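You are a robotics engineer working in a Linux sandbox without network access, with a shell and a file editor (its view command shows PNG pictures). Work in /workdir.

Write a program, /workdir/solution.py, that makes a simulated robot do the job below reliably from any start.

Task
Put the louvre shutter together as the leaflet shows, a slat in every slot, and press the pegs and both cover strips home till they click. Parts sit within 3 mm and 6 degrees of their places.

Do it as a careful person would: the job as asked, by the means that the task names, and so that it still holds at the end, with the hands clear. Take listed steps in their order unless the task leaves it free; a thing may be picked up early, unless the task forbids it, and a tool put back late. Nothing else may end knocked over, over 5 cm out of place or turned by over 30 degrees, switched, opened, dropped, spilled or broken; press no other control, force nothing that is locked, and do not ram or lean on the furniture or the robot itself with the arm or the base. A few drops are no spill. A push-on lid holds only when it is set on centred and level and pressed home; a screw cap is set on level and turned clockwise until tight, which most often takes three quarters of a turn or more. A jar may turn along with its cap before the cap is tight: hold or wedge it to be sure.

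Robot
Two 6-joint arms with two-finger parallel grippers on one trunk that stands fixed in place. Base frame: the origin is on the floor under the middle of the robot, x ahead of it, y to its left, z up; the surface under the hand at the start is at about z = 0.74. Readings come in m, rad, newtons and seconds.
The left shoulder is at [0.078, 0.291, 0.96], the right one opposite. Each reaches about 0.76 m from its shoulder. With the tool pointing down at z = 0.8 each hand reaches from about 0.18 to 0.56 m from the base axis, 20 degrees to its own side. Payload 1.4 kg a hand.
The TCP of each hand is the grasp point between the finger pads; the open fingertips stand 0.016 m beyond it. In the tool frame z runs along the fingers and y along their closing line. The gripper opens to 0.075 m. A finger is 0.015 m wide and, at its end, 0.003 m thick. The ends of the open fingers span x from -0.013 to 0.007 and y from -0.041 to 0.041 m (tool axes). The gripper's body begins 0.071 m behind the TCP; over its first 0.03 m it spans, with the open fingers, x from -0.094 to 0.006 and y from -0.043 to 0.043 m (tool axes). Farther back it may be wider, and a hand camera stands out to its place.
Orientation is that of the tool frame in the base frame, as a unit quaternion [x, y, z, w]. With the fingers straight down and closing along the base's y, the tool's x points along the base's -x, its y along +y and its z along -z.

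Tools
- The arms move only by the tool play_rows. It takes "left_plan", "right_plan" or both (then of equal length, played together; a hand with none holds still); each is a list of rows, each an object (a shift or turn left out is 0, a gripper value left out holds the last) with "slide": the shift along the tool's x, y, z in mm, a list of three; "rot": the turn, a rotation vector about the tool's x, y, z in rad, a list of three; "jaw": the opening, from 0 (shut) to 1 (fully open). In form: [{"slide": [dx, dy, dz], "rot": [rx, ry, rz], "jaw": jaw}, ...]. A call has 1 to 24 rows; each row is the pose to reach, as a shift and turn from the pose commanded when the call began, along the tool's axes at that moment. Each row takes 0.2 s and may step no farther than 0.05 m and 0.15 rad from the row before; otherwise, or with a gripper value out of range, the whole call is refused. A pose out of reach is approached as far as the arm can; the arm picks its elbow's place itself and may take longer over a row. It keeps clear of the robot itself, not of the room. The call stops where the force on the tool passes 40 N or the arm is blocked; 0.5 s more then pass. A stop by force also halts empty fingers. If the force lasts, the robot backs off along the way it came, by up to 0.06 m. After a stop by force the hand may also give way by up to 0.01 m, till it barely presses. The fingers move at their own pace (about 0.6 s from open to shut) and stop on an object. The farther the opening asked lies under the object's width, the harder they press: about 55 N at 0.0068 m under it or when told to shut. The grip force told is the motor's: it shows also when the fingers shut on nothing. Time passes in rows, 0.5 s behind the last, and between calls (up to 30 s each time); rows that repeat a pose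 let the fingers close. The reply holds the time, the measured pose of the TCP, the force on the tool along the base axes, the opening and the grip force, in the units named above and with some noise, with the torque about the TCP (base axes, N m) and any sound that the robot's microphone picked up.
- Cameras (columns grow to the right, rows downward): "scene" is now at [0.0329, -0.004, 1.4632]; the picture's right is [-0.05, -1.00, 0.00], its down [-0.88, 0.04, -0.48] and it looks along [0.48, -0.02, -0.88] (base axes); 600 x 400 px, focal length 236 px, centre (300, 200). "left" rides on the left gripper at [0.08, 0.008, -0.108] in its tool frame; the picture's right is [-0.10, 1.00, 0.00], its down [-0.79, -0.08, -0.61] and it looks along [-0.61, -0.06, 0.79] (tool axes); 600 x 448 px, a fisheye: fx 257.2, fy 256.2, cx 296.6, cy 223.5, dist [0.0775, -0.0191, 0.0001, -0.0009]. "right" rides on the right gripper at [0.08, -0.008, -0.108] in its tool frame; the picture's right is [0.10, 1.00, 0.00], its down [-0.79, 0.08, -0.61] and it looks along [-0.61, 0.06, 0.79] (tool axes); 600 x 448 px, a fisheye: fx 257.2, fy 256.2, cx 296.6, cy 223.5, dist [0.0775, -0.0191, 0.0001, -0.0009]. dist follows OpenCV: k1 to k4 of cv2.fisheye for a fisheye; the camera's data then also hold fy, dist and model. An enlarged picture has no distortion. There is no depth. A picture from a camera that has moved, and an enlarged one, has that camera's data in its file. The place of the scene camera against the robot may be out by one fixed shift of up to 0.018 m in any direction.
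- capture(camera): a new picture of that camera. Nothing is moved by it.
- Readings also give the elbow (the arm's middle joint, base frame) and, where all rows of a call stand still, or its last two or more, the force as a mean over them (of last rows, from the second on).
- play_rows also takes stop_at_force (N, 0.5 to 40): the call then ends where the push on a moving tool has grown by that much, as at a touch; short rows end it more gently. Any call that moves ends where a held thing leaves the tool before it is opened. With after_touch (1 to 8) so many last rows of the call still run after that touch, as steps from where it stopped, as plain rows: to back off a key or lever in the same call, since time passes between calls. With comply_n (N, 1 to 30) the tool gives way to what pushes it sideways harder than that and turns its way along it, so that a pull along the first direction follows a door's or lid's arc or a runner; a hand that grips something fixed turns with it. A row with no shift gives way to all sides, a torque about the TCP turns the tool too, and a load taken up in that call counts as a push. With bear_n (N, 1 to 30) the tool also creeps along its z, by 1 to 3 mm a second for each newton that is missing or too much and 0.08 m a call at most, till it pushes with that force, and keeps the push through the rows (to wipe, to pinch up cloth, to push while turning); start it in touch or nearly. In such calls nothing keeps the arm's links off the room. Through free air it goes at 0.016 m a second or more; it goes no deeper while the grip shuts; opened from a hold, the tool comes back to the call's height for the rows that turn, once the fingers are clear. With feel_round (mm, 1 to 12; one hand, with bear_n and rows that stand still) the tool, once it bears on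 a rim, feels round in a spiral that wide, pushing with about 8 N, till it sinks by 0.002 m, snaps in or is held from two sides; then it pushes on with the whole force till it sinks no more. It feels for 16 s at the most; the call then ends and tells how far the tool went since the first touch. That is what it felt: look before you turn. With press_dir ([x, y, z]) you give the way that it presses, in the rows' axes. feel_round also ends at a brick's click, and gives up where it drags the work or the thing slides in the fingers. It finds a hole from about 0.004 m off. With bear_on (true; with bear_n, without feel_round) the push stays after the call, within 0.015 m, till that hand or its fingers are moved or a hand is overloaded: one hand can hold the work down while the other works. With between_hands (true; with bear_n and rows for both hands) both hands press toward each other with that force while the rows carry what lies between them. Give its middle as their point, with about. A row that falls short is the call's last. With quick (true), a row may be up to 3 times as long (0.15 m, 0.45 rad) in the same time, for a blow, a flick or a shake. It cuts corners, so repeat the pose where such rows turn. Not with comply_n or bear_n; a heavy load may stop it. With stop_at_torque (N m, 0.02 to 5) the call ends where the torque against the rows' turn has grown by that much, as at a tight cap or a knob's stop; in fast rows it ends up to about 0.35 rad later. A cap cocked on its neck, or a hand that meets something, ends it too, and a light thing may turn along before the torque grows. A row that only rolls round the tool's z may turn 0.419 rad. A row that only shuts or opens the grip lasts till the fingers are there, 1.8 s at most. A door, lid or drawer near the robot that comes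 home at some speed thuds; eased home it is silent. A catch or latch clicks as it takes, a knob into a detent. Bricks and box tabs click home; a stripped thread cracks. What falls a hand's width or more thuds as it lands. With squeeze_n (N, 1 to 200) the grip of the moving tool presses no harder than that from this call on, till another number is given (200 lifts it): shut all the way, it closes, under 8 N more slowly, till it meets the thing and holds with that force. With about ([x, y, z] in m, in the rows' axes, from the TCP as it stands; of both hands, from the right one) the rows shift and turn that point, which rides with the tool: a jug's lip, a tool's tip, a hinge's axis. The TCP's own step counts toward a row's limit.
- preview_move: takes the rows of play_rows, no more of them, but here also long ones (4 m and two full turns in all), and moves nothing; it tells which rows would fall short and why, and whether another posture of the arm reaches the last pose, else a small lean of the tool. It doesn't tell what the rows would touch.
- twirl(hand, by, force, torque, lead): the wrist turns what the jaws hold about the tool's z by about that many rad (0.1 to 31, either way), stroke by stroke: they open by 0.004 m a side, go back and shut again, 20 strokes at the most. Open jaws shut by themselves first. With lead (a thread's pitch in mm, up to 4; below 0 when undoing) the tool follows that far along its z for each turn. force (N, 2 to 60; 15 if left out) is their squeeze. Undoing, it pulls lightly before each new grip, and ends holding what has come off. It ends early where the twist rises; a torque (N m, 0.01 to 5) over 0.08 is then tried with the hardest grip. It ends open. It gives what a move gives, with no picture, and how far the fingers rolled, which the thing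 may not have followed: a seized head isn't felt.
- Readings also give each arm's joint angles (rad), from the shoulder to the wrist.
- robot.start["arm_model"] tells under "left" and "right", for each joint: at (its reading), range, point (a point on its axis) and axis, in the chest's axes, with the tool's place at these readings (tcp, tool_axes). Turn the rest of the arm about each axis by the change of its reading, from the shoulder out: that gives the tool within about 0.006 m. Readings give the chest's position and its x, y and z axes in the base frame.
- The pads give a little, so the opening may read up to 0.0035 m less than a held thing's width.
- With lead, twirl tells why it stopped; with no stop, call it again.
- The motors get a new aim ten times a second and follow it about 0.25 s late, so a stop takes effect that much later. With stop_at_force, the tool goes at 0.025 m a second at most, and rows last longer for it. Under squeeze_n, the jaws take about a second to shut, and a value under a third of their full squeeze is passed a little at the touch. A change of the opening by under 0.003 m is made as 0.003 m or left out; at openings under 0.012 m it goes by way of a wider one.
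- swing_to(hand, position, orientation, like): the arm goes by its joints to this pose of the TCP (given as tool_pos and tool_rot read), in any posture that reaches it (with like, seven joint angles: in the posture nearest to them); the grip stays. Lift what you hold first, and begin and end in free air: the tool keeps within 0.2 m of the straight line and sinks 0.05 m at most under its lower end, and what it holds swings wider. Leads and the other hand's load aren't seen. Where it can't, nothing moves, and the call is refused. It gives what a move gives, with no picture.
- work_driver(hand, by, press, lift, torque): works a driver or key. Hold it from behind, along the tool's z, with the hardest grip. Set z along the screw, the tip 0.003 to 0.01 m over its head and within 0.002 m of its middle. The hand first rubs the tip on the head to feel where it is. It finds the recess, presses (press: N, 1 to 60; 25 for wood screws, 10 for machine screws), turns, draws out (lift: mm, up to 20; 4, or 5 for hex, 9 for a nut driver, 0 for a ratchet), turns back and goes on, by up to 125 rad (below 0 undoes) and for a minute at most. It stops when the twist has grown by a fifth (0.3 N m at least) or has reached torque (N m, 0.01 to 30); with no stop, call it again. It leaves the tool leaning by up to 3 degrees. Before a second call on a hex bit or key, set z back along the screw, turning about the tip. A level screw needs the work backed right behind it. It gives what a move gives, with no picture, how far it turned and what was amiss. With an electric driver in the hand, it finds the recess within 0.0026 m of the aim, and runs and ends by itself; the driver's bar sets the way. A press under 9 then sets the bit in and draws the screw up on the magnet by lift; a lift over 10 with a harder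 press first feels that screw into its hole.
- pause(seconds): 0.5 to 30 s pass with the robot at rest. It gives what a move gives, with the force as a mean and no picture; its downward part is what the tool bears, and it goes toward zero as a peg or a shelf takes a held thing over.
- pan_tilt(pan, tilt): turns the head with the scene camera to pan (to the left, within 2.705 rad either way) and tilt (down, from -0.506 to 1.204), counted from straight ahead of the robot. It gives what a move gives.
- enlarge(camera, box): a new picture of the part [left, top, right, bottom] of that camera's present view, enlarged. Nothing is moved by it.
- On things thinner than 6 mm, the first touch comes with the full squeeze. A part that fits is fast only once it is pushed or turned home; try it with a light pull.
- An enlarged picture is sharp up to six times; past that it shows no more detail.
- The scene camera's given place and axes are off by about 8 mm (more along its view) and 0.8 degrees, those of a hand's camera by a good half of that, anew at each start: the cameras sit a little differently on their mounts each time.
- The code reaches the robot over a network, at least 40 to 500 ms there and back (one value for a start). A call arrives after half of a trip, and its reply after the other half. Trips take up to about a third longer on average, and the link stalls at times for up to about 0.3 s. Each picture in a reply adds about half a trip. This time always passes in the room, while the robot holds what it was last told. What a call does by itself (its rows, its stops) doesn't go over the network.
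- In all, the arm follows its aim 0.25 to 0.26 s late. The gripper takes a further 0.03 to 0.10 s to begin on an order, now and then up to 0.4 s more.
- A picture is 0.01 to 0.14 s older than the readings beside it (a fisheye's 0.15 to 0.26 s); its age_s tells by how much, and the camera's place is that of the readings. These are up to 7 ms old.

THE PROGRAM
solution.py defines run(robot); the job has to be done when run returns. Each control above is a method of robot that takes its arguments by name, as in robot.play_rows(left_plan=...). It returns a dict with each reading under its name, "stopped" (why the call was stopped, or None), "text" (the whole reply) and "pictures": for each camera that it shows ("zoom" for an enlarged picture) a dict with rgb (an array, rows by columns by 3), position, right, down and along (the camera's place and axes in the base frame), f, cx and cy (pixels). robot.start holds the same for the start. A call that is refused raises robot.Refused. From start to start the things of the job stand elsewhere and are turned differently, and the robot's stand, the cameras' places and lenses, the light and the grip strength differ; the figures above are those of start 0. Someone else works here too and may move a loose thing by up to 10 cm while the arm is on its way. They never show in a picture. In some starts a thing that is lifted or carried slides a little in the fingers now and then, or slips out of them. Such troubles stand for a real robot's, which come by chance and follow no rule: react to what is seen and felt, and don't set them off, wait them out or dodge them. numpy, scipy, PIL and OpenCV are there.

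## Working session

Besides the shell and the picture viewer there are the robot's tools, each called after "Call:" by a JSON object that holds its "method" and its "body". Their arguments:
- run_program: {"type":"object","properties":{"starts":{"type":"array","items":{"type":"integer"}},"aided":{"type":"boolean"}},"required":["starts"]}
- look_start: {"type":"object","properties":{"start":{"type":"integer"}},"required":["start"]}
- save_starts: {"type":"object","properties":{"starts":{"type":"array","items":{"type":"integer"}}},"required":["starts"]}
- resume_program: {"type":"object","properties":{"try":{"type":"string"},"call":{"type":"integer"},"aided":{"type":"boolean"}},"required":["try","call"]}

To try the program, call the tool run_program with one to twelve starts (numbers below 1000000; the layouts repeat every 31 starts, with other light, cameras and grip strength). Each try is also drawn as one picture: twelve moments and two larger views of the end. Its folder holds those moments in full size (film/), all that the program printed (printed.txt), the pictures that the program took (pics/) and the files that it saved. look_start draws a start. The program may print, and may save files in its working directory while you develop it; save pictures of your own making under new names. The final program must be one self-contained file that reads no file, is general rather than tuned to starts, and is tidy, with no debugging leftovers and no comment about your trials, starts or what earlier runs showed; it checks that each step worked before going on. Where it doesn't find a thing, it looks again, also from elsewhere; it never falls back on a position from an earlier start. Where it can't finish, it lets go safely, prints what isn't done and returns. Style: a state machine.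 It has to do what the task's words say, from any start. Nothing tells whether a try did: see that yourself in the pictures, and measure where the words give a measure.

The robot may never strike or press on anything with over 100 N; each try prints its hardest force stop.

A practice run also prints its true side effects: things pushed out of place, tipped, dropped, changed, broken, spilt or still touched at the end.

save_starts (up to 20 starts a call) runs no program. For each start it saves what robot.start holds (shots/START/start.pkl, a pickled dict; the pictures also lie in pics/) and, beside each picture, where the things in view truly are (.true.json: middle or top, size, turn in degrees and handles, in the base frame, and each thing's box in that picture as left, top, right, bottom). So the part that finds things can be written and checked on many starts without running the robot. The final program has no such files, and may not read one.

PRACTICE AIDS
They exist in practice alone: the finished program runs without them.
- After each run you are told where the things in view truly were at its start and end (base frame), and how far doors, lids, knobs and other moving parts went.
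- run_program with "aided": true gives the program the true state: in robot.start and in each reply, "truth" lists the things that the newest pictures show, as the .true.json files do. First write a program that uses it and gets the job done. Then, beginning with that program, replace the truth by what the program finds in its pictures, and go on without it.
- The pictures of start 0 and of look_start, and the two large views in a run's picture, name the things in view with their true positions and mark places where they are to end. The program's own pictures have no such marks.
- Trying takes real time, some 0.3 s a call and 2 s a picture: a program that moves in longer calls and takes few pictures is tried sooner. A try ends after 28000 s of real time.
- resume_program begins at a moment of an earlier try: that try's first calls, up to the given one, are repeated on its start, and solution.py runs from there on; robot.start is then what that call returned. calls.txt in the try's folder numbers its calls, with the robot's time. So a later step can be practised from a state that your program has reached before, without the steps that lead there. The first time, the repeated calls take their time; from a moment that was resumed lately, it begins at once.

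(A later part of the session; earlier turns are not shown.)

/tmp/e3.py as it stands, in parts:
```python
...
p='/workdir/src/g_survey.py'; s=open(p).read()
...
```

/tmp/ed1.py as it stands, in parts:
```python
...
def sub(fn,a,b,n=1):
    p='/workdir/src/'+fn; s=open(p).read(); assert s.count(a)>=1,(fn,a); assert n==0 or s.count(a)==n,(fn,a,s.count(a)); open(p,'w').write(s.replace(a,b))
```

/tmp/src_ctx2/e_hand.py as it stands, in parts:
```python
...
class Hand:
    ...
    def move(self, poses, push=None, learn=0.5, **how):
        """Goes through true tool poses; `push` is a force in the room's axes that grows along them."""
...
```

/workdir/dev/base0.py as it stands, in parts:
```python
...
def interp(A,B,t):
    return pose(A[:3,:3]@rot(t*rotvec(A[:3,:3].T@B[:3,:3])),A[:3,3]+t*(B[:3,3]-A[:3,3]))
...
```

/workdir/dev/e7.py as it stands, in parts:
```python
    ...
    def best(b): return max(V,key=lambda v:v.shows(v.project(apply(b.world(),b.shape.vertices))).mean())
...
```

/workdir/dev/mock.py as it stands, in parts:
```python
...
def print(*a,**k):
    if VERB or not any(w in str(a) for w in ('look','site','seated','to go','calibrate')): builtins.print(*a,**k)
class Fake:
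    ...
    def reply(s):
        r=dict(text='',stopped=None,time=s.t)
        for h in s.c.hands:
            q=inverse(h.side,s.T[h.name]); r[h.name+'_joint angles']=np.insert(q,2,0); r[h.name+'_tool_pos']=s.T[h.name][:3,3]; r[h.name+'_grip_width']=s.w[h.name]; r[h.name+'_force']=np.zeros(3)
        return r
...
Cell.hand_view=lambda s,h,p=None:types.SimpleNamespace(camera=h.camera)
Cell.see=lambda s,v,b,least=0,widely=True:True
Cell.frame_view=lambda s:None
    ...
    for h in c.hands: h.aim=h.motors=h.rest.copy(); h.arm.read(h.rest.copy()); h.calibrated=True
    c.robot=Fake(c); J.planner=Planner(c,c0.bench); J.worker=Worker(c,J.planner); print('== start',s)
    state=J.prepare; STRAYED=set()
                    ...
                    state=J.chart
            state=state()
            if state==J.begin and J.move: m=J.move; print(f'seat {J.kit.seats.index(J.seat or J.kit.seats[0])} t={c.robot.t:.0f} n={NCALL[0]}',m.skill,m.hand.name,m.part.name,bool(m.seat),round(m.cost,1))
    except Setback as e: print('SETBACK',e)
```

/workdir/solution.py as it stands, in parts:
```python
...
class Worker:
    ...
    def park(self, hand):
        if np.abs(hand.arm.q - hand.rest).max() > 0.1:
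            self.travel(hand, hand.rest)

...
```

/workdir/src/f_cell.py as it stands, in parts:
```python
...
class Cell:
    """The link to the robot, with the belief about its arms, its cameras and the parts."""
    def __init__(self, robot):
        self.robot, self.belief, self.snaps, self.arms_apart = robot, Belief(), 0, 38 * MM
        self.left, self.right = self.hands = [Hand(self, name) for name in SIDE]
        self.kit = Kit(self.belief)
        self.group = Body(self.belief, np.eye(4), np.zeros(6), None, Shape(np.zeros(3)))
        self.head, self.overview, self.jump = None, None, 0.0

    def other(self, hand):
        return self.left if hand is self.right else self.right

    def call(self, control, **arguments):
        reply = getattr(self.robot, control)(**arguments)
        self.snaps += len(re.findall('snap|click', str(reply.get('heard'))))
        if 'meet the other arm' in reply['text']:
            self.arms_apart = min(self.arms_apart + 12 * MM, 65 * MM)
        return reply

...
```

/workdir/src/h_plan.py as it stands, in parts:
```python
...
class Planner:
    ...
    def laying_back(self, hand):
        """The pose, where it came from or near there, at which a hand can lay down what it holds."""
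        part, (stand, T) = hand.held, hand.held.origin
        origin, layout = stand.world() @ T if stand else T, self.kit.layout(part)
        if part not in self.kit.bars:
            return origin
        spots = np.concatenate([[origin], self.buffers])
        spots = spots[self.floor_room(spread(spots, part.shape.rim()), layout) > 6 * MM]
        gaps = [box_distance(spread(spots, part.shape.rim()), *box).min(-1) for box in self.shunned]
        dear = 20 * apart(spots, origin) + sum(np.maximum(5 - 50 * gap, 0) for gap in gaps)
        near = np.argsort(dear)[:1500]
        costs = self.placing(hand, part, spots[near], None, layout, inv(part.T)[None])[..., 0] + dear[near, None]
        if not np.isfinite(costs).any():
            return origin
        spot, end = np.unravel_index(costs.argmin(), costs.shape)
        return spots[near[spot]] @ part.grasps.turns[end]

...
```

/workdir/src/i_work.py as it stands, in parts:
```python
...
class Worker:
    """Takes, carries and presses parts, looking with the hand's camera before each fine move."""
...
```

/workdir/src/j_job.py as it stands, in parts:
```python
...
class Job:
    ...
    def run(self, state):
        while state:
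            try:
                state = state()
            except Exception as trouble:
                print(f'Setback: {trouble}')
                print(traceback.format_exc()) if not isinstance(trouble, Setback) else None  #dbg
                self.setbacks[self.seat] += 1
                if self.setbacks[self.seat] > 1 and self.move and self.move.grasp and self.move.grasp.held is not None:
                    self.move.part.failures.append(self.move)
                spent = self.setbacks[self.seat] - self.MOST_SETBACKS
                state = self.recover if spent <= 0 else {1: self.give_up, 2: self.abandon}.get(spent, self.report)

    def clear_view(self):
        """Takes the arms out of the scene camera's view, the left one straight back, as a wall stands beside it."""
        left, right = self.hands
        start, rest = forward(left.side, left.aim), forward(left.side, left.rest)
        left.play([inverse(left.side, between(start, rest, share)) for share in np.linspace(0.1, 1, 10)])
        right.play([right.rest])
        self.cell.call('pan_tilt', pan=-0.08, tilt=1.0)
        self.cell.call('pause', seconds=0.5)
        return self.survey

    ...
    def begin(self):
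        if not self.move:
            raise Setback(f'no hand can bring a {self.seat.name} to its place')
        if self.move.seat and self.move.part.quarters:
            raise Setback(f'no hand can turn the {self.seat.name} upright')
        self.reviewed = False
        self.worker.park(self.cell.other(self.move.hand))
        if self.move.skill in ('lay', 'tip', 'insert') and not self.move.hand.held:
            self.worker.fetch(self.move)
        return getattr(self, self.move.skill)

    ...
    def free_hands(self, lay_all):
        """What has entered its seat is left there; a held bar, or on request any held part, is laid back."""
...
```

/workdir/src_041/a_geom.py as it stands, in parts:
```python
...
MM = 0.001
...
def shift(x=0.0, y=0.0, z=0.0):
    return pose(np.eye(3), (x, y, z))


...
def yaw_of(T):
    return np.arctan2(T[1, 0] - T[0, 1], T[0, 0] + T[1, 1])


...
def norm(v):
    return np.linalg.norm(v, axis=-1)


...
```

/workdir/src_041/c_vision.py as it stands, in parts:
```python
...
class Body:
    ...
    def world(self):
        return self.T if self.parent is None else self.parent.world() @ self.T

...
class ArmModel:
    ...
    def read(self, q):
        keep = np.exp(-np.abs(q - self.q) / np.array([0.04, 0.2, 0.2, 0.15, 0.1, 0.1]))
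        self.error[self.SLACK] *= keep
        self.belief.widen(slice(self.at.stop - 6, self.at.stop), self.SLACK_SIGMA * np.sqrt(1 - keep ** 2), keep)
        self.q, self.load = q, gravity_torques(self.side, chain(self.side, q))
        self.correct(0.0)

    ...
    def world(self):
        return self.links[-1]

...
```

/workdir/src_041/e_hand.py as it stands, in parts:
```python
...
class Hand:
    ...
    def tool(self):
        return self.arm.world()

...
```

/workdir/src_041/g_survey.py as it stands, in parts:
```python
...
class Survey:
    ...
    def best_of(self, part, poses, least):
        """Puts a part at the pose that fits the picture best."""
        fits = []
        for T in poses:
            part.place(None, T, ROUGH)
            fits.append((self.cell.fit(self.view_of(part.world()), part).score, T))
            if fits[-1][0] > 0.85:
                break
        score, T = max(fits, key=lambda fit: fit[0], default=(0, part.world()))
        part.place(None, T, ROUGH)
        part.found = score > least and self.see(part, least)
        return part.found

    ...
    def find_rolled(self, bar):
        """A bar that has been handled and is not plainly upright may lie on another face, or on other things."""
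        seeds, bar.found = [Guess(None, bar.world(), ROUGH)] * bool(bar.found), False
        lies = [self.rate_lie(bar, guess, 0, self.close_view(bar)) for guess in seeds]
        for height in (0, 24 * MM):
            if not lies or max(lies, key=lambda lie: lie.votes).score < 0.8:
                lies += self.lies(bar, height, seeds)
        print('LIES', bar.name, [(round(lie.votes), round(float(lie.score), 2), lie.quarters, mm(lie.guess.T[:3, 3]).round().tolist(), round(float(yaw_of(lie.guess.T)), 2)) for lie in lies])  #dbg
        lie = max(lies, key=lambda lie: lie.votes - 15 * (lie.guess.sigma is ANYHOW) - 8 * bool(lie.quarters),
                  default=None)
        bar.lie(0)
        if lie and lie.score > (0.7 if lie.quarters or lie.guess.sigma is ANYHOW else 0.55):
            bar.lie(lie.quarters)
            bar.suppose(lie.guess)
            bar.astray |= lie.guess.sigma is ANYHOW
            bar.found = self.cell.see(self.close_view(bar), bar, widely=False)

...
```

```bash
cd /workdir; cat > /tmp/e.py <<'E'
exec(open('/tmp/ed1.py').read())
sub('g_survey.py','''        """Puts a part at the pose that fits the picture best."""
        fits = []
        for T in poses:
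''','''        """Puts a part at the pose that fits the picture best; a hand's camera is only trusted near by."""
        fits = []
        for T in (T for T in poses if not self.hand or norm((T - self.hand.tool())[:2, 3]) < 0.28):
''',1)
sub('g_survey.py',"for height in (0, 24 * MM):","for height in (0, 24 * MM, 11 * MM):",1)
E
python3 /tmp/e.py; ls runs/041_start71/*.pkl | tr '\n' ' ' | cut -c1-600; cat dev/t25.py; time python3 dev/t25.py 041_start71:77 2>&1 | cut -c1-900
```

```text
runs/041_start71/calls.pkl runs/041_start71/logs.pkl runs/041_start71/state_111.pkl runs/041_start71/state_18.pkl runs/041_start71/state_256.pkl runs/041_start71/state_293.pkl runs/041_start71/state_328.pkl runs/041_start71/state_34.pkl runs/041_start71/state_344.pkl runs/041_start71/state_388.pkl runs/041_start71/state_420.pkl runs/041_start71/state_446.pkl runs/041_start71/state_468.pkl runs/041_start71/state_498.pkl runs/041_start71/state_510.pkl runs/041_start71/state_577.pkl runs/041_start71/state_598.pkl runs/041_start71/state_609.pkl runs/041_start71/state_630.pkl runs/041_start71/state
exec(open('/workdir/dev/lib.py').read())
def mm(v): return np.round(np.asarray(v)*1e3,1)
def upgrade(j):
    fresh=Kit(Belief())
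    for p,q in zip(j.kit.parts,fresh.parts):
        p.upright=p.shape=q.shape; p.ways=q.ways; p.quarters=0
        if not hasattr(p,'last'): p.last=None if p.found else p.world()[:3,3]
        if not hasattr(p,'astray'): p.astray=False
    for a in ('stocks','drawn'):
        if not hasattr(j.kit,a): setattr(j.kit,a,getattr(fresh,a))
    return j
def resurvey(run,n):
    j=upgrade(load_state(f'/workdir/runs/{run}/survey_{n}.pkl')); L=log_at(run); c=j.cell
    pics=[L[k]['pic'] for k in sorted(L) if k>n][:3]; queue=list(pics)
    def picture(camera,box=None):
        if queue: return queue.pop(0)
        mid=(box[:2]+box[2:])/2
        cands=[L[k] for k in range(n+2,n+9) if k in L and L[k]['cam']=='scene' and L[k]['box'] is not None]
        def ok(l): b=l['box']; return np.minimum(box[:2]-b[:2],b[2:]-box[2:]).min()
        best=max(cands,key=lambda l:min(ok(l),-2)+100/(l['box'][2]-l['box'][0])); return best['pic']
    c.picture=picture; SEEN.clear(); t=time.time(); j.scene=Survey(c)
    print(run,n,round(time.time()-t),'s missing',[p.name for p in j.kit.missing()],[(b.name,b.quarters,b.astray,mm(b.world()[:3,3])) for b in j.kit.bars if not b.seat])
    return j
if __name__=='__main__':
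    for a in sys.argv[1:]:
        r,n=a.split(':'); j=resurvey(r,int(n))
        if any(b.astray for b in j.kit.bars):
            j.planner=Planner(j.cell,j.scene.bench()); t=time.time(); seat=next(s for s in j.kit.seats if not s.done)
            m=j.planner.leniently(j.planner.next_move,j.kit.layout(),j.kit.stiles[0].world() if j.kit.seats[0].part else j.site,seat)
            print(round(time.time()-t),'s',m and (m.skill,m.hand.name,m.part.name,round(m.cost,2),m.grasp.roll,mm(m.grasp.held[:3,3]),m.target.round(3)))
LIES rail [(-8, 0.45, 0, [479.0, 66.0, 756.0], 0.05), (-8, 0.45, 0, [479.0, 66.0, 756.0], 0.05), (0, 0.0, 1, [476.0, 62.0, 756.0], 0.07), (-8, 0.45, 0, [479.0, 66.0, 756.0], -3.09), (0, 0.0, 1, [476.0, 62.0, 756.0], -3.07), (0, 0.0, 0, [556.0, -504.0, 784.0], 0.03), (0, 0.0, 1, [553.0, -507.0, 781.0], 0.01), (0, 0.0, 0, [556.0, -504.0, 784.0], -3.11), (0, 0.0, 1, [552.0, -507.0, 782.0], -3.13), (69, 0.83, 0, [474.0, 64.0, 780.0], 0.06), (-13, 0.41, 1, [477.0, 62.0, 776.0], 0.06), (69, 0.83, 0, [474.0, 64.0, 781.0], -3.08), (0, 0.0, 1, [476.0, 66.0, 772.0], -3.01)]
041_start71 77 52 s missing [] [('stile', 0, False, array([ 600.9, -317.8,  756. ])), ('rail', 0, False, array([ 529.9, -448.6,  756. ])), ('rail', 0, True, array([473.4,  63.9, 781.4]))]
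1 s ('lay', 'left', 'rail', np.float64(3.13), np.float64(0.0), array([-40.,   0.,  16.]), array([[-0.   ,  1.   ,  0.   ,  0.333],
       [-1.   , -0.   ,  0.   ,  0.025],
       [ 0.   ,  0.   ,  1.   ,  0.756],
       [ 0.   ,  0.   ,  0.   ,  1.   ]]))
real	0m54.130s
user	1m18.868s
sys	0m2.879s
```

```bash
cd /workdir; python3 - <<'E'
s=open('dev/mock.py').read()
s=s.replace("Cell.see=lambda s,v,b,least=0,widely=True:True","""JUMP=[]
def _see(s,v,b,least=0,widely=True):
    if JUMP and JUMP[0]==1 and b is s.kit.stiles[0]: JUMP[0]=2; b.T=shift(0.06,-0.02)@b.T
    return True
Cell.see=_see
_touch=Worker.touch
def touch(s,*a):
    if '-j' in sys.argv and not JUMP: JUMP.append(1)
    return _touch(s,*a)
Worker.touch=touch""")
s=s.replace("            state=state()\n","""            try: state=state()
            except Setback as e:
                if not (JUMP and JUMP[0]==2): raise
                JUMP[0]=3; print('SETBACK',e); h=next(h for h in c.hands if h.held); p=h.held; t=time.time()
                a=J.planner.laying_back(h); print('origin',p.origin[1][:2,3],'back',a[:2,3],round(yaw_of(a),2),'stile',J.kit.stiles[0].world()[:2,3],round(time.time()-t,2))
                J.planner.shunned.append((a,p.shape.half)); b=J.planner.laying_back(h); print('second',b[:2,3]); J.planner.shunned.pop()
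                J.free_hands(False); J.planner.shunned=[]; state=J.choose
""")
s=s.replace("print('== start',s)","print('== start',s); JUMP.clear()")
open('dev/mock.py','w').write(s)
E
(timeout 170 python3 dev/mock.py 11 9 -j > /tmp/m1.txt 2>&1 &) ; timeout 170 python3 dev/mock.py 3 -j > /tmp/m2.txt 2>&1; timeout 100 python3 dev/mock.py 5 -s > /tmp/m3.txt 2>&1; for f in 1 2 3; do grep -v -E '^site|^brace|inspect|route' /tmp/m$f.txt | cut -c1-140 | grep -E '==|SETBACK|origin|second|seat [0-3] |Not done|together|Error|Trace|LIMIT|RECOV'; done
```

```text
== start 11
seat 0 t=0 n=0 lay right stile True 2.7
seat 1 t=30 n=13 insert left rail True 1.7
SETBACK the frame is not where it was
origin [ 0.4594 -0.0633] back [0.542 0.025] -1.05 stile [ 0.4094 -0.1107] 0.19
second [ 0.342 -0.125]
seat 0 t=76 n=29 lay right stile True 1.3
seat 1 t=98 n=40 insert left rail True 1.8
seat 2 t=148 n=63 insert right rail True 1.6
seat 3 t=195 n=86 insert right stile True 2.5
The shutter is together.
== start 9
seat 0 t=0 n=412 lay left rail False 3.6
seat 0 t=22 n=423 lay right stile True 3.8
seat 1 t=53 n=436 insert left rail True 1.6
SETBACK the frame is not where it was
origin [0.465 0.125] back [0.465 0.125] -0.0 stile [ 0.424 -0.097] 0.18
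second [0.465 0.125]
seat 0 t=94 n=452 lay right stile True 1.4
seat 1 t=117 n=463 insert left rail True 1.6
seat 2 t=165 n=486 insert right rail True 1.8
seat 3 t=212 n=509 lay right stile False 4.5
seat 3 t=239 n=521 insert right stile True 2.5
The shutter is together.
== start 3
seat 0 t=0 n=0 lay left stile True 1.4
seat 1 t=23 n=11 insert left rail True 2.2
SETBACK the frame is not where it was
origin [ 0.4963 -0.0296] back [ 0.495 -0.025] 1.31 stile [ 0.354 -0.001] 0.2
second [ 0.495 -0.025]
seat 0 t=71 n=28 lay left stile True 1.4
seat 1 t=92 n=39 insert left rail True 1.9
seat 2 t=139 n=62 insert right rail True 3.0
seat 3 t=185 n=85 insert right stile True 2.3
The shutter is together.
== start 5
seat 0 t=0 n=0 lay right stile True 1.9
seat 1 t=27 n=12 insert left rail True 3.9
seat 2 t=78 n=35 insert right rail True 1.5
seat 3 t=122 n=58 insert right stile True 2.4
RECOVERED peg
RECOVERED peg
RECOVERED slat
RECOVERED slat
RECOVERED strip
The shutter is together.
```

```bash
cd /workdir; cat > /tmp/e.py <<'E'
exec(open('/tmp/ed1.py').read())
sub('h_plan.py',"sum(np.maximum(5 - 50 * gap, 0) for gap in gaps)","sum(np.interp(gap, (0.005, 0.015, 0.1), (30, 4, 0)) for gap in gaps)",1)
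E
python3 /tmp/e.py; sed -i "s/J.free_hands(False); J.planner.shunned=\[\]; state=J.choose/J.free_hands(False); J.planner.shunned=[]; state=J.choose if '-q' not in sys.argv else None/" dev/mock.py
(timeout 170 python3 dev/mock.py 9 1 -j -q > /tmp/m1.txt 2>&1 &) ; timeout 170 python3 dev/mock.py 3 6 -j -q > /tmp/m2.txt 2>&1; sleep 3;  for f in 1 2; do grep -E '==|SETBACK|origin|second|Error|Trace|LIMIT' /tmp/m$f.txt; done; cat mk.sh; ./mk.sh; grep -n -E 'SEEN|NCALL|say\(|mm\(|on_drop|traceback|dbg' solution.py; awk 'length>120' solution.py; python3 -m pyflakes solution.py 2>&1 | head; wc solution.py; head -60 solution.py
```

```text
== start 9
SETBACK the frame is not where it was
origin [0.465 0.125] back [0.465 0.125] -0.0 stile [ 0.424 -0.097] 0.17
second [0.565 0.025]
== start 1
SETBACK the frame is not where it was
origin [ 0.4094 -0.0292] back [0.534 0.05 ] -1.05 stile [ 0.368 -0.081] 0.2
second [ 0.459 -0.075]
== start 3
SETBACK the frame is not where it was
origin [ 0.4963 -0.0296] back [ 0.495 -0.025] 1.31 stile [ 0.354 -0.001] 0.2
second [0.57 0.1 ]
== start 6
SETBACK the frame is not where it was
origin [ 0.431  -0.3271] back [ 0.352 -0.45 ] -0.26 stile [ 0.3551 -0.1399] 0.42
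second [ 0.552 -0.325]
#!/bin/bash
# ./mk.sh            -> final;  ./mk.sh 'CFG' [scripts] -> dev
cd /workdir
if [ -z "$1" ]; then cat src/*.py | grep -v '#dbg$' > solution.py
else echo "RESUME=None; UNTIL=99; SKIP=2; BUDGET=9999; DROPS=[]; $1" > /tmp/cfg.py; shift; cat src/*.py /tmp/cfg.py dev/hooks.py "$@" > solution.py; fi
python3 -m py_compile solution.py && python3 -m pyflakes solution.py 2>/dev/null | head
python3.13: No module named pyflakes
  3094  19536 158443 solution.py
"""Puts the louvre shutter together: frame, pegs, slats and cover strips.

One Gaussian belief holds the errors of both arms and all cameras and the poses of all parts.
Edge fits of the parts' models to pictures keep it up to date, and a state machine (Job) works
through the leaflet's steps, looking before and after each of them.
"""
import collections
import itertools
import re

import cv2
import numpy as np
from scipy.spatial import ConvexHull
from scipy.spatial.transform import Rotation

MM = 0.001
TABLE = 0.74
EX, EY, EZ = np.eye(3)


class Setback(Exception):
    """A step did not go as planned; the state machine looks again and starts it anew."""


# ---------------------------------------------------------------- poses

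def rot(vector):
    return cv2.Rodrigues(np.asarray(vector, float))[0]


def rotvec(T):
    return cv2.Rodrigues(np.ascontiguousarray(T[:3, :3]))[0].ravel()


def pose(R, p=(0, 0, 0)):
    T = np.eye(4)
    T[:3, :3], T[:3, 3] = R, p
    return T


def shift(x=0.0, y=0.0, z=0.0):
    return pose(np.eye(3), (x, y, z))


def turn(x=0.0, y=0.0, z=0.0):
    return pose(rot((x, y, z)))


def flat(x, y, z, yaw):
    return pose(rot((0, 0, yaw)), (x, y, z))


def yaw_of(T):
    return np.arctan2(T[1, 0] - T[0, 1], T[0, 0] + T[1, 1])


QUARTER_TURNS = np.array([pose(R.round()) for R in Rotation.create_group('O').as_matrix()])


def squared(T):
```

```bash
cd /workdir; cat > /tmp/e.py <<'E'
exec(open('/tmp/ed1.py').read())
sub('f_cell.py',"self.head, self.overview, self.jump = None, None, 0.0","self.head, self.overview, self.jump, self.time = None, None, 0.0, 0.0",1)
sub('f_cell.py',"        self.snaps += len(re.findall(","        self.time = reply.get('time', self.time)\n        self.snaps += len(re.findall(",1)
sub('j_job.py',"print(f'Setback: {trouble}')","self.tell(f'setback: {trouble}')",1)
sub('j_job.py','''    def clear_view(self):
''','''    def tell(self, news):
        print(f'{self.cell.time:5.0f} s  {news}')

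    def clear_view(self):
''',1)
sub('j_job.py','''        self.reviewed = False
        self.worker.park(self.cell.other(self.move.hand))
''','''        self.tell(f'{self.move.skill} a {self.move.part.name} with the {self.move.hand.name} hand')
        self.reviewed = False
        self.worker.park(self.cell.other(self.move.hand))
''',1)
E
python3 /tmp/e.py; ./mk.sh; grep -n -E 'SEEN|NCALL|say\(|mm\(|on_drop|traceback|dbg' solution.py; awk 'length>120' solution.py
grep -H -E ' slide .* w 3[56]\.' runs/039*/out.txt runs/041*/out.txt | grep -v start71 | sed -E 's/.*\[ *([-0-9.]+) +([-0-9.]+) +([-0-9.]+) +[-0-9.]+ +[-0-9.]+ +[-0-9.]+ *\] F.*/\3/' | sort -n | (head -3; tail -3)
sed "s#exec(open('/workdir/dev/lib.py').read())#exec(open('/workdir/dev/lib.py').read().replace(\"sorted(glob.glob('/workdir/src/*.py'))\",\"['/workdir/solution.py']\"))#" dev/mock.py > /tmp/mockf.py; timeout 100 python3 /tmp/mockf.py 4 2>&1 | grep -v '^seat' | tail -8; cat dev/replay.py | cut -c1-200; cp -r src src_042
```

```text
-2.1
-2.
-1.9
  675 s  insert a slat with the left hand
  703 s  tamp a slat with the left hand
  718 s  tamp a slat with the left hand
  733 s  insert a strip with the left hand
  757 s  tamp a strip with the right hand
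  778 s  insert a strip with the left hand
  808 s  tamp a strip with the right hand
The shutter is together.
"""replay(run, state_n, until, hook): re-runs a try's own program on its recorded replies."""
import pickle,sys,types,io,os,builtins
class Done(BaseException): pass
def replay(run,n0,until,patch=None,quiet=True):
    d=f'/workdir/runs/{run}'
    calls={c['n']:c for c in pickle.load(open(d+'/calls.pkl','rb'))}
    pics={}; f=open(d+'/logs.pkl','rb')
    while True:
        try: l=pickle.load(f); pics[l['n']]=l
        except EOFError: break
    os.makedirs('/tmp/rp',exist_ok=True); os.chdir('/tmp/rp')
    m=types.ModuleType('<run_path>'); sys.modules['<run_path>']=m; G=m.__dict__
    exec(compile(open(d+'/solution.py').read(),'sol','exec'),G)
    G['_alias']=lambda:None; G['save_state']=lambda j:None
    G['print']=(lambda *a,**k:None) if quiet else builtins.print
    class Robot:
        class Refused(Exception): pass
        def __getattr__(s,name):
            def f(**a):
                n=G['NCALL'][0]+1
                if n>until: raise Done
                if name in('capture','enlarge'):
                    l=pics[n]; assert l['cam']==a['camera'],(n,l['cam'],a)
                    return {'pictures':{a['camera'] if name=='capture' else 'zoom':l['pic']}}
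                assert calls[n]['control']==name
                return calls[n]['r']
            return f
    j,G['NCALL'][0]=pickle.load(open(f'{d}/state_{n0}.pkl','rb')); j.cell.robot=Robot()
    last=max(n for n,l in pics.items() if n<=n0 and l['cam']=='scene' and l['box'] is None)
    j.cell.overview=G['View'](pics[last]['pic'],j.cell.head)
    if patch: patch(G,j)
    try: j.run(j.choose)
    except Done: pass
    return G,j
```

Call:
{"method": "run_program", "body": {"starts": [75,76,77,78,79,80,81,82,83,84,85,86]}}

```text
start 75: the program ran to its end; ended at 1273 s after 826 calls; force stops 0; side effects: none; picture: runs/042_start75/film.png
truly, at the start (base frame, m): slotted stile middle [0.554, -0.085, 0.756], turned -92.0 degrees; slotted stile middle [0.55, -0.471, 0.756], turned 166.0 degrees; tenoned rail middle [0.646, -0.086, 0.756], turned -180.0 degrees; tenoned rail middle [0.424, -0.079, 0.756], turned 172.0 degrees; louvre slat middle [0.382, 0.178, 0.768], turned -6.0 degrees; louvre slat middle [0.415, 0.175, 0.768], turned -6.0 degrees; louvre slat middle [0.448, 0.171, 0.768], turned -6.0 degrees; louvre slat middle [0.481, 0.168, 0.768], turned -6.0 degrees; louvre slat middle [0.513, 0.165, 0.768], turned -6.0 degrees; louvre slat middle [0.546, 0.162, 0.768], turned -6.0 degrees; louvre slat middle [0.579, 0.158, 0.768], turned -6.0 degrees; louvre slat middle [0.612, 0.155, 0.768], turned -6.0 degrees; louvre slat middle [0.645, 0.152, 0.768], turned -6.0 degrees; walnut peg middle [0.327, -0.193, 0.765], turned 106.0 degrees; walnut peg middle [0.336, -0.223, 0.765], turned 106.0 degrees; walnut peg middle [0.345, -0.254, 0.765], turned 106.0 degrees
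truly, at the end (base frame, m): slotted stile middle [0.394, -0.175, 0.756], turned 122.0 degrees; slotted stile middle [0.528, -0.093, 0.756], turned 122.0 degrees; tenoned rail middle [0.389, -0.017, 0.756], turned -58.0 degrees; tenoned rail middle [0.533, -0.251, 0.756], turned 122.0 degrees; louvre slat middle [0.41, -0.049, 0.757], turned 122.0 degrees; louvre slat middle [0.423, -0.07, 0.757], turned 122.0 degrees; louvre slat middle [0.435, -0.092, 0.757], turned 122.0 degrees; louvre slat middle [0.449, -0.112, 0.757], turned 122.0 degrees; louvre slat middle [0.461, -0.134, 0.757], turned -58.0 degrees; louvre slat middle [0.474, -0.156, 0.757], turned 122.0 degrees; louvre slat middle [0.487, -0.177, 0.757], turned 122.0 degrees; louvre slat middle [0.5, -0.198, 0.757], turned 122.0 degrees; louvre slat middle [0.514, -0.219, 0.757], turned 122.0 degrees; walnut peg middle [0.326, -0.057, 0.764], turned 142.0 degrees; walnut peg middle [0.452, 0.022, 0.764], turned -57.0 degrees; walnut peg middle [0.47, -0.29, 0.764], turned 120.0 degrees
   60 s  rake a rail with the right hand
   95 s  lay a rail with the right hand
  125 s  lay a stile with the right hand
  151 s  insert a rail with the left hand
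  208 s  insert a rail with the right hand
  264 s  lay a stile with the right hand
  293 s  insert a stile with the left hand
  376 s  insert a peg with the right hand
  434 s  insert a peg with the right hand
  479 s  insert a peg with the right hand
  532 s  insert a peg with the right hand
  585 s  draw a slat with the left hand
  606 s  insert a slat with the left hand
  643 s  insert a slat with the left hand
  688 s  draw a slat with the left hand
  704 s  insert a slat with the left hand
  741 s  insert a slat with the left hand
  786 s  insert a slat with the left hand
  873 s  tamp a slat with the left hand
  881 s  insert a slat with the left hand
  932 s  tamp a slat with the left hand
  940 s  insert a slat with the left hand
  974 s  tamp a slat with the left hand
  983 s  insert a slat with the left hand
 1053 s  tamp a slat with the left hand
 1061 s  insert a slat with the left hand
 1117 s  tamp a slat with the left hand
 1130 s  square a peg with the right hand
 1156 s  insert a strip with the left hand
 1188 s  tamp a strip with the right hand
 1207 s  insert a strip with the left hand
 1243 s  tamp a strip with the right hand
The shutter is together.

start 76: the program ran to its end; ended at 2802 s after 1947 calls; force stops 0; side effects: none; picture: runs/042_start76/film.png
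truly, at the start (base frame, m): slotted stile middle [0.631, -0.093, 0.756], turned -95.0 degrees; slotted stile middle [0.686, -0.451, 0.756], turned 154.0 degrees; tenoned rail middle [0.4, -0.056, 0.756], turned -180.0 degrees; tenoned rail middle [0.509, -0.025, 0.756], turned 163.0 degrees; louvre slat middle [0.386, 0.17, 0.768], turned -3.0 degrees; louvre slat middle [0.419, 0.169, 0.768], turned -3.0 degrees; louvre slat middle [0.452, 0.167, 0.768], turned -3.0 degrees; louvre slat middle [0.485, 0.165, 0.768], turned -3.0 degrees; louvre slat middle [0.517, 0.163, 0.768], turned -3.0 degrees; louvre slat middle [0.55, 0.162, 0.768], turned -3.0 degrees; louvre slat middle [0.583, 0.16, 0.768], turned -3.0 degrees; louvre slat middle [0.616, 0.158, 0.768], turned -3.0 degrees; louvre slat middle [0.649, 0.156, 0.768], turned -3.0 degrees; walnut peg middle [0.408, -0.2, 0.765], turned 69.0 degrees; walnut peg middle [0.396, -0.23, 0.765], turned 69.0 degrees; walnut peg middle [0.385, -0.26, 0.765], turned 69.0 degrees
truly, at the end (base frame, m): slotted stile middle [0.468, -0.182, 0.756], turned 129.0 degrees; slotted stile middle [0.592, -0.086, 0.756], turned 129.0 degrees; tenoned rail middle [0.617, -0.24, 0.756], turned 128.0 degrees; tenoned rail middle [0.443, -0.028, 0.756], turned -52.0 degrees; louvre slat middle [0.319, 0.167, 0.768], turned -4.0 degrees; louvre slat middle [0.352, 0.168, 0.768], turned -4.0 degrees; louvre slat middle [0.385, 0.166, 0.768], turned -4.0 degrees; louvre slat middle [0.586, -0.181, 0.762], turned -147.0 degrees; louvre slat middle [0.45, 0.162, 0.768], turned -4.0 degrees; louvre slat middle [0.483, 0.16, 0.768], turned -4.0 degrees; louvre slat middle [0.516, 0.157, 0.768], turned -4.0 degrees; louvre slat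 middle [0.55, 0.155, 0.768], turned -4.0 degrees; louvre slat middle [0.583, 0.153, 0.768], turned -4.0 degrees; walnut peg middle [0.676, -0.194, 0.764], turned 112.0 degrees; walnut peg middle [0.558, -0.286, 0.764], turned 49.0 degrees; walnut peg middle [0.502, 0.018, 0.764], turned 53.0 degrees
nd
   96 s  lay a stile with the right hand
  130 s  insert a rail with the left hand
  194 s  insert a rail with the right hand
  285 s  insert a rail with the right hand
  330 s  drag a stile with the right hand
  354 s  insert a rail with the left hand
  395 s  insert a rail with the right hand
  448 s  insert a rail with the right hand
  491 s  drag a stile with the right hand
  514 s  insert a rail with the left hand
  559 s  insert a rail with the right hand
  612 s  insert a rail with the right hand
  657 s  lay a stile with the right hand
  691 s  insert a stile with the left hand
  818 s  drag a stile with the right hand
  838 s  insert a rail with the left hand
  886 s  insert a stile with the left hand
  911 s  setback: the fingers do not get round the stile
  918 s  insert a stile with the left hand
  940 s  setback: the fingers do not get round the stile
  948 s  insert a peg with the right hand
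 1066 s  setback: the peg does not enter its seat
 1077 s  insert a peg with the right hand
 1184 s  setback: the peg does not enter its seat
 1195 s  insert a peg with the right hand
 1309 s  setback: the peg does not enter its seat
 1320 s  insert a peg with the right hand
 1418 s  setback: the peg does not enter its seat
 1430 s  insert a peg with the right hand
 1488 s  insert a peg with the right hand
 1527 s  insert a stile with the left hand
 1556 s  setback: the fingers do not get round the stile
 1564 s  tamp a peg with the left hand
 1582 s  insert a stile with the left hand
 1709 s  tamp a peg with the left hand
 1733 s  insert a peg with the right hand
 1780 s  insert a peg with the right hand
 1822 s  draw a slat with the left hand
 1846 s  insert a slat with the right hand
 1975 s  setback: the slat does not enter its seat
 1987 s  insert a slat with the right hand
 2097 s  setback: the slat does not enter its seat
 2108 s  insert a slat with the right hand
 2216 s  setback: the slat does not enter its seat
 2227 s  insert a slat with the right hand
 2339 s  setback: the slat does not enter its seat
 2350 s  insert a slat with the right hand
 2454 s  setback: the slat does not enter its seat
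 2465 s  insert a slat with the right hand
 2568 s  setback: the slat does not enter its seat
 2579 s  insert a slat with the right hand
 2681 s  setback: the slat does not enter its seat
 2692 s  insert a slat with the right hand
 2790 s  setback: the slat does not enter its seat
 2794 s  setback: a pose is out of reach
Not done: 9 x slat, 2 x strip

start 77: the program ran to its end; ended at 1399 s after 775 calls; force stops 0; side effects: none; picture: runs/042_start77/film.png
truly, at the start (base frame, m): slotted stile middle [0.627, -0.072, 0.756], turned -85.0 degrees; slotted stile middle [0.558, -0.405, 0.756], turned -8.0 degrees; tenoned rail middle [0.468, -0.058, 0.756], turned -95.0 degrees; tenoned rail middle [0.514, -0.209, 0.756], turned -147.0 degrees; louvre slat middle [0.426, 0.191, 0.768], turned 9.0 degrees; louvre slat middle [0.458, 0.197, 0.768], turned 9.0 degrees; louvre slat middle [0.491, 0.202, 0.768], turned 9.0 degrees; louvre slat middle [0.523, 0.207, 0.768], turned 9.0 degrees; louvre slat middle [0.556, 0.212, 0.768], turned 9.0 degrees; louvre slat middle [0.588, 0.218, 0.768], turned 9.0 degrees; louvre slat middle [0.621, 0.223, 0.768], turned 9.0 degrees; louvre slat middle [0.653, 0.228, 0.768], turned 9.0 degrees; louvre slat middle [0.686, 0.234, 0.768], turned 9.0 degrees; walnut peg middle [0.379, -0.197, 0.765], turned 99.0 degrees; walnut peg middle [0.384, -0.228, 0.765], turned 99.0 degrees; walnut peg middle [0.389, -0.26, 0.765], turned 99.0 degrees
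truly, at the end (base frame, m): slotted stile middle [0.421, -0.123, 0.756], turned 112.0 degrees; slotted stile middle [0.567, -0.066, 0.756], turned 112.0 degrees; tenoned rail middle [0.443, 0.033, 0.756], turned -69.0 degrees; tenoned rail middle [0.545, -0.221, 0.756], turned -69.0 degrees; louvre slat middle [0.458, -0.001, 0.757], turned 111.0 degrees; louvre slat middle [0.467, -0.025, 0.757], turned 111.0 degrees; louvre slat middle [0.476, -0.048, 0.757], turned 111.0 degrees; louvre slat middle [0.486, -0.071, 0.757], turned 111.0 degrees; louvre slat middle [0.495, -0.094, 0.757], turned -69.0 degrees; louvre slat middle [0.504, -0.118, 0.757], turned -69.0 degrees; louvre slat middle [0.513, -0.141, 0.757], turned 111.0 degrees; louvre slat middle [0.522, -0.164, 0.757], turned 111.0 degrees; louvre slat middle [0.532, -0.187, 0.757], turned 111.0 degrees; walnut peg middle [0.512, 0.06, 0.764], turned 133.0 degrees; walnut peg middle [0.614, -0.194, 0.764], turned 136.0 degrees; walnut peg middle [0.476, -0.249, 0.764], turned 93.0 degrees
   63 s  lay a rail with the right hand
   88 s  setback: the right hand was stopped on its way
   94 s  lay a rail with the right hand
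  139 s  lay a stile with the right hand
  146 s  setback: the stile is not where it was expected
  154 s  lay a rail with the right hand
  196 s  lay a stile with the right hand
  226 s  insert a rail with the right hand
  270 s  insert a rail with the right hand
  324 s  lay a stile with the right hand
  342 s  setback: the right hand was stopped on its way
  348 s  lay a stile with the right hand
  390 s  insert a stile with the left hand
  514 s  insert a peg with the right hand
  557 s  insert a peg with the right hand
  606 s  insert a peg with the right hand
  641 s  insert a peg with the right hand
  679 s  draw a slat with the left hand
  704 s  insert a slat with the left hand
  759 s  tamp a slat with the left hand
  770 s  insert a slat with the left hand
  820 s  insert a slat with the left hand
  868 s  draw a slat with the left hand
  889 s  insert a slat with the left hand
  932 s  insert a slat with the left hand
 1021 s  insert a slat with the left hand
 1099 s  insert a slat with the left hand
 1137 s  insert a slat with the left hand
 1175 s  insert a slat with the left hand
 1209 s  tamp a slat with the left hand
 1225 s  square a peg with the right hand
 1255 s  insert a strip with the left hand
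 1300 s  tamp a strip with the right hand
 1322 s  insert a strip with the left hand
 1364 s  tamp a strip with the right hand
The shutter is together.

start 78: the program ran to its end; ended at 1124 s after 647 calls; force stops 0; side effects: none; picture: runs/042_start78/film.png
truly, at the start (base frame, m): slotted stile middle [0.646, -0.199, 0.756], turned -88.0 degrees; slotted stile middle [0.514, -0.484, 0.756], turned 0.0 degrees; tenoned rail middle [0.411, -0.194, 0.756], turned 11.0 degrees; tenoned rail middle [0.496, -0.08, 0.756], turned 6.0 degrees; louvre slat middle [0.413, 0.152, 0.768], turned -3.0 degrees; louvre slat middle [0.446, 0.151, 0.768], turned -3.0 degrees; louvre slat middle [0.479, 0.149, 0.768], turned -3.0 degrees; louvre slat middle [0.512, 0.148, 0.768], turned -3.0 degrees; louvre slat middle [0.545, 0.147, 0.768], turned -3.0 degrees; louvre slat middle [0.578, 0.145, 0.768], turned -3.0 degrees; louvre slat middle [0.611, 0.144, 0.768], turned -3.0 degrees; louvre slat middle [0.644, 0.142, 0.768], turned -3.0 degrees; louvre slat middle [0.677, 0.141, 0.768], turned -3.0 degrees; walnut peg middle [0.419, -0.342, 0.765], turned 123.0 degrees; walnut peg middle [0.437, -0.368, 0.765], turned 123.0 degrees; walnut peg middle [0.454, -0.395, 0.765], turned 123.0 degrees
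truly, at the end (base frame, m): slotted stile middle [0.366, -0.121, 0.756], turned 92.0 degrees; slotted stile middle [0.523, -0.115, 0.756], turned 92.0 degrees; tenoned rail middle [0.448, -0.255, 0.756], turned -88.0 degrees; tenoned rail middle [0.44, 0.019, 0.756], turned 92.0 degrees; louvre slat middle [0.442, -0.018, 0.757], turned 92.0 degrees; louvre slat middle [0.441, -0.043, 0.757], turned 92.0 degrees; louvre slat middle [0.443, -0.068, 0.757], turned 92.0 degrees; louvre slat middle [0.444, -0.093, 0.757], turned 92.0 degrees; louvre slat middle [0.444, -0.118, 0.757], turned -88.0 degrees; louvre slat middle [0.445, -0.143, 0.757], turned -88.0 degrees; louvre slat middle [0.446, -0.168, 0.757], turned -88.0 degrees; louvre slat middle [0.446, -0.193, 0.757], turned -88.0 degrees; louvre slat middle [0.447, -0.218, 0.757], turned 92.0 degrees; walnut peg middle [0.366, 0.016, 0.764], turned -6.0 degrees; walnut peg middle [0.515, 0.022, 0.764], turned -168.0 degrees; walnut peg middle [0.374, -0.258, 0.764], turned 133.0 degrees
   62 s  lay a rail with the right hand
  100 s  lay a stile with the right hand
  128 s  insert a rail with the left hand
  184 s  insert a rail with the right hand
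  237 s  insert a stile with the right hand
  301 s  insert a peg with the right hand
  350 s  insert a peg with the right hand
  394 s  insert a peg with the right hand
  431 s  insert a peg with the right hand
  471 s  draw a slat with the left hand
  494 s  insert a slat with the left hand
  563 s  insert a slat with the left hand
  600 s  tamp a slat with the right hand
  619 s  insert a slat with the left hand
  665 s  draw a slat with the left hand
  685 s  insert a slat with the left hand
  762 s  tamp a slat with the left hand
  772 s  insert a slat with the left hand
  808 s  insert a slat with the left hand
  844 s  insert a slat with the left hand
  880 s  insert a slat with the left hand
  913 s  insert a slat with the left hand
  947 s  tamp a slat with the left hand
  961 s  tamp a slat with the left hand
  981 s  insert a strip with the left hand
 1012 s  tamp a strip with the right hand
 1033 s  insert a strip with the left hand
 1092 s  tamp a strip with the right hand
The shutter is together.

start 79: the program ran to its end; ended at 1175 s after 731 calls; force stops 0; side effects: none; picture: runs/042_start79/film.png
truly, at the start (base frame, m): slotted stile middle [0.396, 0.029, 0.756], turned -180.0 degrees; slotted stile middle [0.49, -0.43, 0.756], turned -12.0 degrees; tenoned rail middle [0.443, -0.083, 0.756], turned 79.0 degrees; tenoned rail middle [0.387, -0.257, 0.756], turned 144.0 degrees; louvre slat middle [0.26, 0.185, 0.768], turned -7.0 degrees; louvre slat middle [0.293, 0.181, 0.768], turned -7.0 degrees; louvre slat middle [0.326, 0.177, 0.768], turned -7.0 degrees; louvre slat middle [0.359, 0.173, 0.768], turned -7.0 degrees; louvre slat middle [0.392, 0.169, 0.768], turned -7.0 degrees; louvre slat middle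 [0.424, 0.166, 0.768], turned -7.0 degrees; louvre slat middle [0.457, 0.162, 0.768], turned -7.0 degrees; louvre slat middle [0.49, 0.158, 0.768], turned -7.0 degrees; louvre slat middle [0.523, 0.154, 0.768], turned -7.0 degrees; walnut peg middle [0.252, -0.249, 0.765], turned 93.0 degrees; walnut peg middle [0.254, -0.281, 0.765], turned 93.0 degrees; walnut peg middle [0.256, -0.313, 0.765], turned 93.0 degrees
truly, at the end (base frame, m): slotted stile middle [0.25, -0.055, 0.756], turned 80.0 degrees; slotted stile middle [0.404, -0.081, 0.756], turned 80.0 degrees; tenoned rail middle [0.35, 0.067, 0.756], turned 81.0 degrees; tenoned rail middle [0.304, -0.203, 0.756], turned 81.0 degrees; louvre slat middle [0.343, 0.03, 0.757], turned 81.0 degrees; louvre slat middle [0.339, 0.005, 0.757], turned 81.0 degrees; louvre slat middle [0.335, -0.019, 0.757], turned 81.0 degrees; louvre slat middle [0.33, -0.044, 0.757], turned 81.0 degrees; louvre slat middle [0.326, -0.068, 0.757], turned 81.0 degrees; louvre slat middle [0.322, -0.093, 0.757], turned 81.0 degrees; louvre slat middle [0.317, -0.118, 0.757], turned 81.0 degrees; louvre slat middle [0.314, -0.142, 0.757], turned 81.0 degrees; louvre slat middle [0.309, -0.167, 0.757], turned -99.0 degrees; walnut peg middle [0.423, 0.055, 0.764], turned 20.0 degrees; walnut peg middle [0.377, -0.216, 0.764], turned -180.0 degrees; walnut peg middle [0.231, -0.191, 0.764], turned 161.0 degrees
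   64 s  lay a stile with the left hand
  100 s  insert a rail with the left hand
  142 s  setback: the right hand was stopped on its way
  147 s  setback: the left hand was stopped on its way
  158 s  insert a rail with the right hand
  216 s  insert a stile with the right hand
  288 s  insert a peg with the right hand
  334 s  insert a peg with the right hand
  379 s  insert a peg with the right hand
  412 s  insert a peg with the right hand
  445 s  insert a slat with the left hand
  490 s  insert a slat with the left hand
  529 s  insert a slat with the left hand
  589 s  insert a slat with the left hand
  623 s  insert a slat with the left hand
  693 s  insert a slat with the left hand
  738 s  insert a slat with the left hand
  771 s  insert a slat with the left hand
  871 s  setback: the slat does not enter its seat
  880 s  insert a slat with the left hand
  901 s  insert a slat with the left hand
 1000 s  setback: the slat does not enter its seat
 1008 s  insert a slat with the left hand
 1038 s  insert a strip with the left hand
 1068 s  tamp a strip with the right hand
 1088 s  insert a strip with the left hand
 1144 s  tamp a strip with the right hand
The shutter is together.

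start 80: the program ran to its end; ended at 905 s after 563 calls; force stops 0; side effects: none; picture: runs/042_start80/film.png
truly, at the start (base frame, m): slotted stile middle [0.529, -0.046, 0.756], turned -20.0 degrees; slotted stile middle [0.501, -0.352, 0.756], turned 0.0 degrees; tenoned rail middle [0.446, 0.083, 0.756], turned 88.0 degrees; tenoned rail middle [0.695, -0.236, 0.756], turned -99.0 degrees; louvre slat middle [0.409, 0.192, 0.768], turned 14.0 degrees; louvre slat middle [0.441, 0.2, 0.768], turned 14.0 degrees; louvre slat middle [0.473, 0.208, 0.768], turned 14.0 degrees; louvre slat middle [0.505, 0.216, 0.768], turned 14.0 degrees; louvre slat middle [0.537, 0.224, 0.768], turned 14.0 degrees; louvre slat middle [0.569, 0.233, 0.768], turned 14.0 degrees; louvre slat middle [0.601, 0.241, 0.768], turned 14.0 degrees; louvre slat middle [0.633, 0.249, 0.768], turned 14.0 degrees; louvre slat middle [0.665, 0.257, 0.768], turned 14.0 degrees; walnut peg middle [0.447, -0.161, 0.765], turned 95.0 degrees; walnut peg middle [0.449, -0.193, 0.765], turned 95.0 degrees; walnut peg middle [0.452, -0.225, 0.765], turned 95.0 degrees
truly, at the end (base frame, m): slotted stile middle [0.473, -0.111, 0.756], turned 125.0 degrees; slotted stile middle [0.603, -0.023, 0.756], turned 125.0 degrees; tenoned rail middle [0.459, 0.045, 0.756], turned 124.0 degrees; tenoned rail middle [0.617, -0.179, 0.756], turned -56.0 degrees; louvre slat middle [0.322, 0.167, 0.768], turned 14.0 degrees; louvre slat middle [0.354, 0.176, 0.768], turned 14.0 degrees; louvre slat middle [0.385, 0.185, 0.768], turned 14.0 degrees; louvre slat middle [0.419, 0.192, 0.768], turned 14.0 degrees; louvre slat middle [0.451, 0.2, 0.768], turned 14.0 degrees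; louvre slat middle [0.483, 0.208, 0.768], turned 14.0 degrees; louvre slat middle [0.515, 0.215, 0.768], turned 14.0 degrees; louvre slat middle [0.547, 0.223, 0.768], turned 14.0 degrees; louvre slat middle [0.579, 0.23, 0.768], turned 14.0 degrees; walnut peg middle [0.556, -0.22, 0.764], turned 87.0 degrees; walnut peg middle [0.679, -0.137, 0.764], turned 104.0 degrees; walnut peg middle [0.521, 0.086, 0.764], turned 121.0 degrees
   61 s  lay a stile with the right hand
  118 s  insert a rail with the left hand
  171 s  insert a rail with the right hand
  224 s  lay a stile with the right hand
  257 s  insert a stile with the left hand
  321 s  insert a peg with the right hand
  380 s  insert a peg with the right hand
  424 s  insert a peg with the right hand
  464 s  insert a peg with the right hand
  506 s  draw a slat with the left hand
  529 s  insert a slat with the right hand
  629 s  setback: a pose is out of reach
  639 s  insert a slat with the right hand
  661 s  setback: a pose is out of reach
  672 s  insert a slat with the right hand
  697 s  setback: a pose is out of reach
  707 s  insert a slat with the right hand
  738 s  setback: a pose is out of reach
  748 s  insert a slat with the right hand
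  772 s  setback: a pose is out of reach
  782 s  insert a slat with the right hand
  807 s  setback: a pose is out of reach
  817 s  insert a slat with the right hand
  843 s  setback: a pose is out of reach
  853 s  insert a slat with the right hand
  880 s  setback: a pose is out of reach
Not done: 9 x slat, 2 x strip

start 81: the program ran to its end; ended at 1233 s after 693 calls; force stops 0; side effects: none; picture: runs/042_start81/film.png
truly, at the start (base frame, m): slotted stile middle [0.344, -0.036, 0.756], turned -61.0 degrees; slotted stile middle [0.502, -0.377, 0.756], turned 12.0 degrees; tenoned rail middle [0.538, 0.024, 0.756], turned 38.0 degrees; tenoned rail middle [0.452, -0.257, 0.756], turned -64.0 degrees; louvre slat middle [0.317, 0.2, 0.768], turned 4.0 degrees; louvre slat middle [0.35, 0.202, 0.768], turned 4.0 degrees; louvre slat middle [0.383, 0.205, 0.768], turned 4.0 degrees; louvre slat middle [0.416, 0.207, 0.768], turned 4.0 degrees; louvre slat middle [0.448, 0.21, 0.768], turned 4.0 degrees; louvre slat middle [0.481, 0.212, 0.768], turned 4.0 degrees; louvre slat middle [0.514, 0.215, 0.768], turned 4.0 degrees; louvre slat middle [0.547, 0.217, 0.768], turned 4.0 degrees; louvre slat middle [0.58, 0.22, 0.768], turned 4.0 degrees; walnut peg middle [0.267, -0.264, 0.765], turned 108.0 degrees; walnut peg middle [0.277, -0.294, 0.765], turned 108.0 degrees; walnut peg middle [0.287, -0.325, 0.765], turned 108.0 degrees
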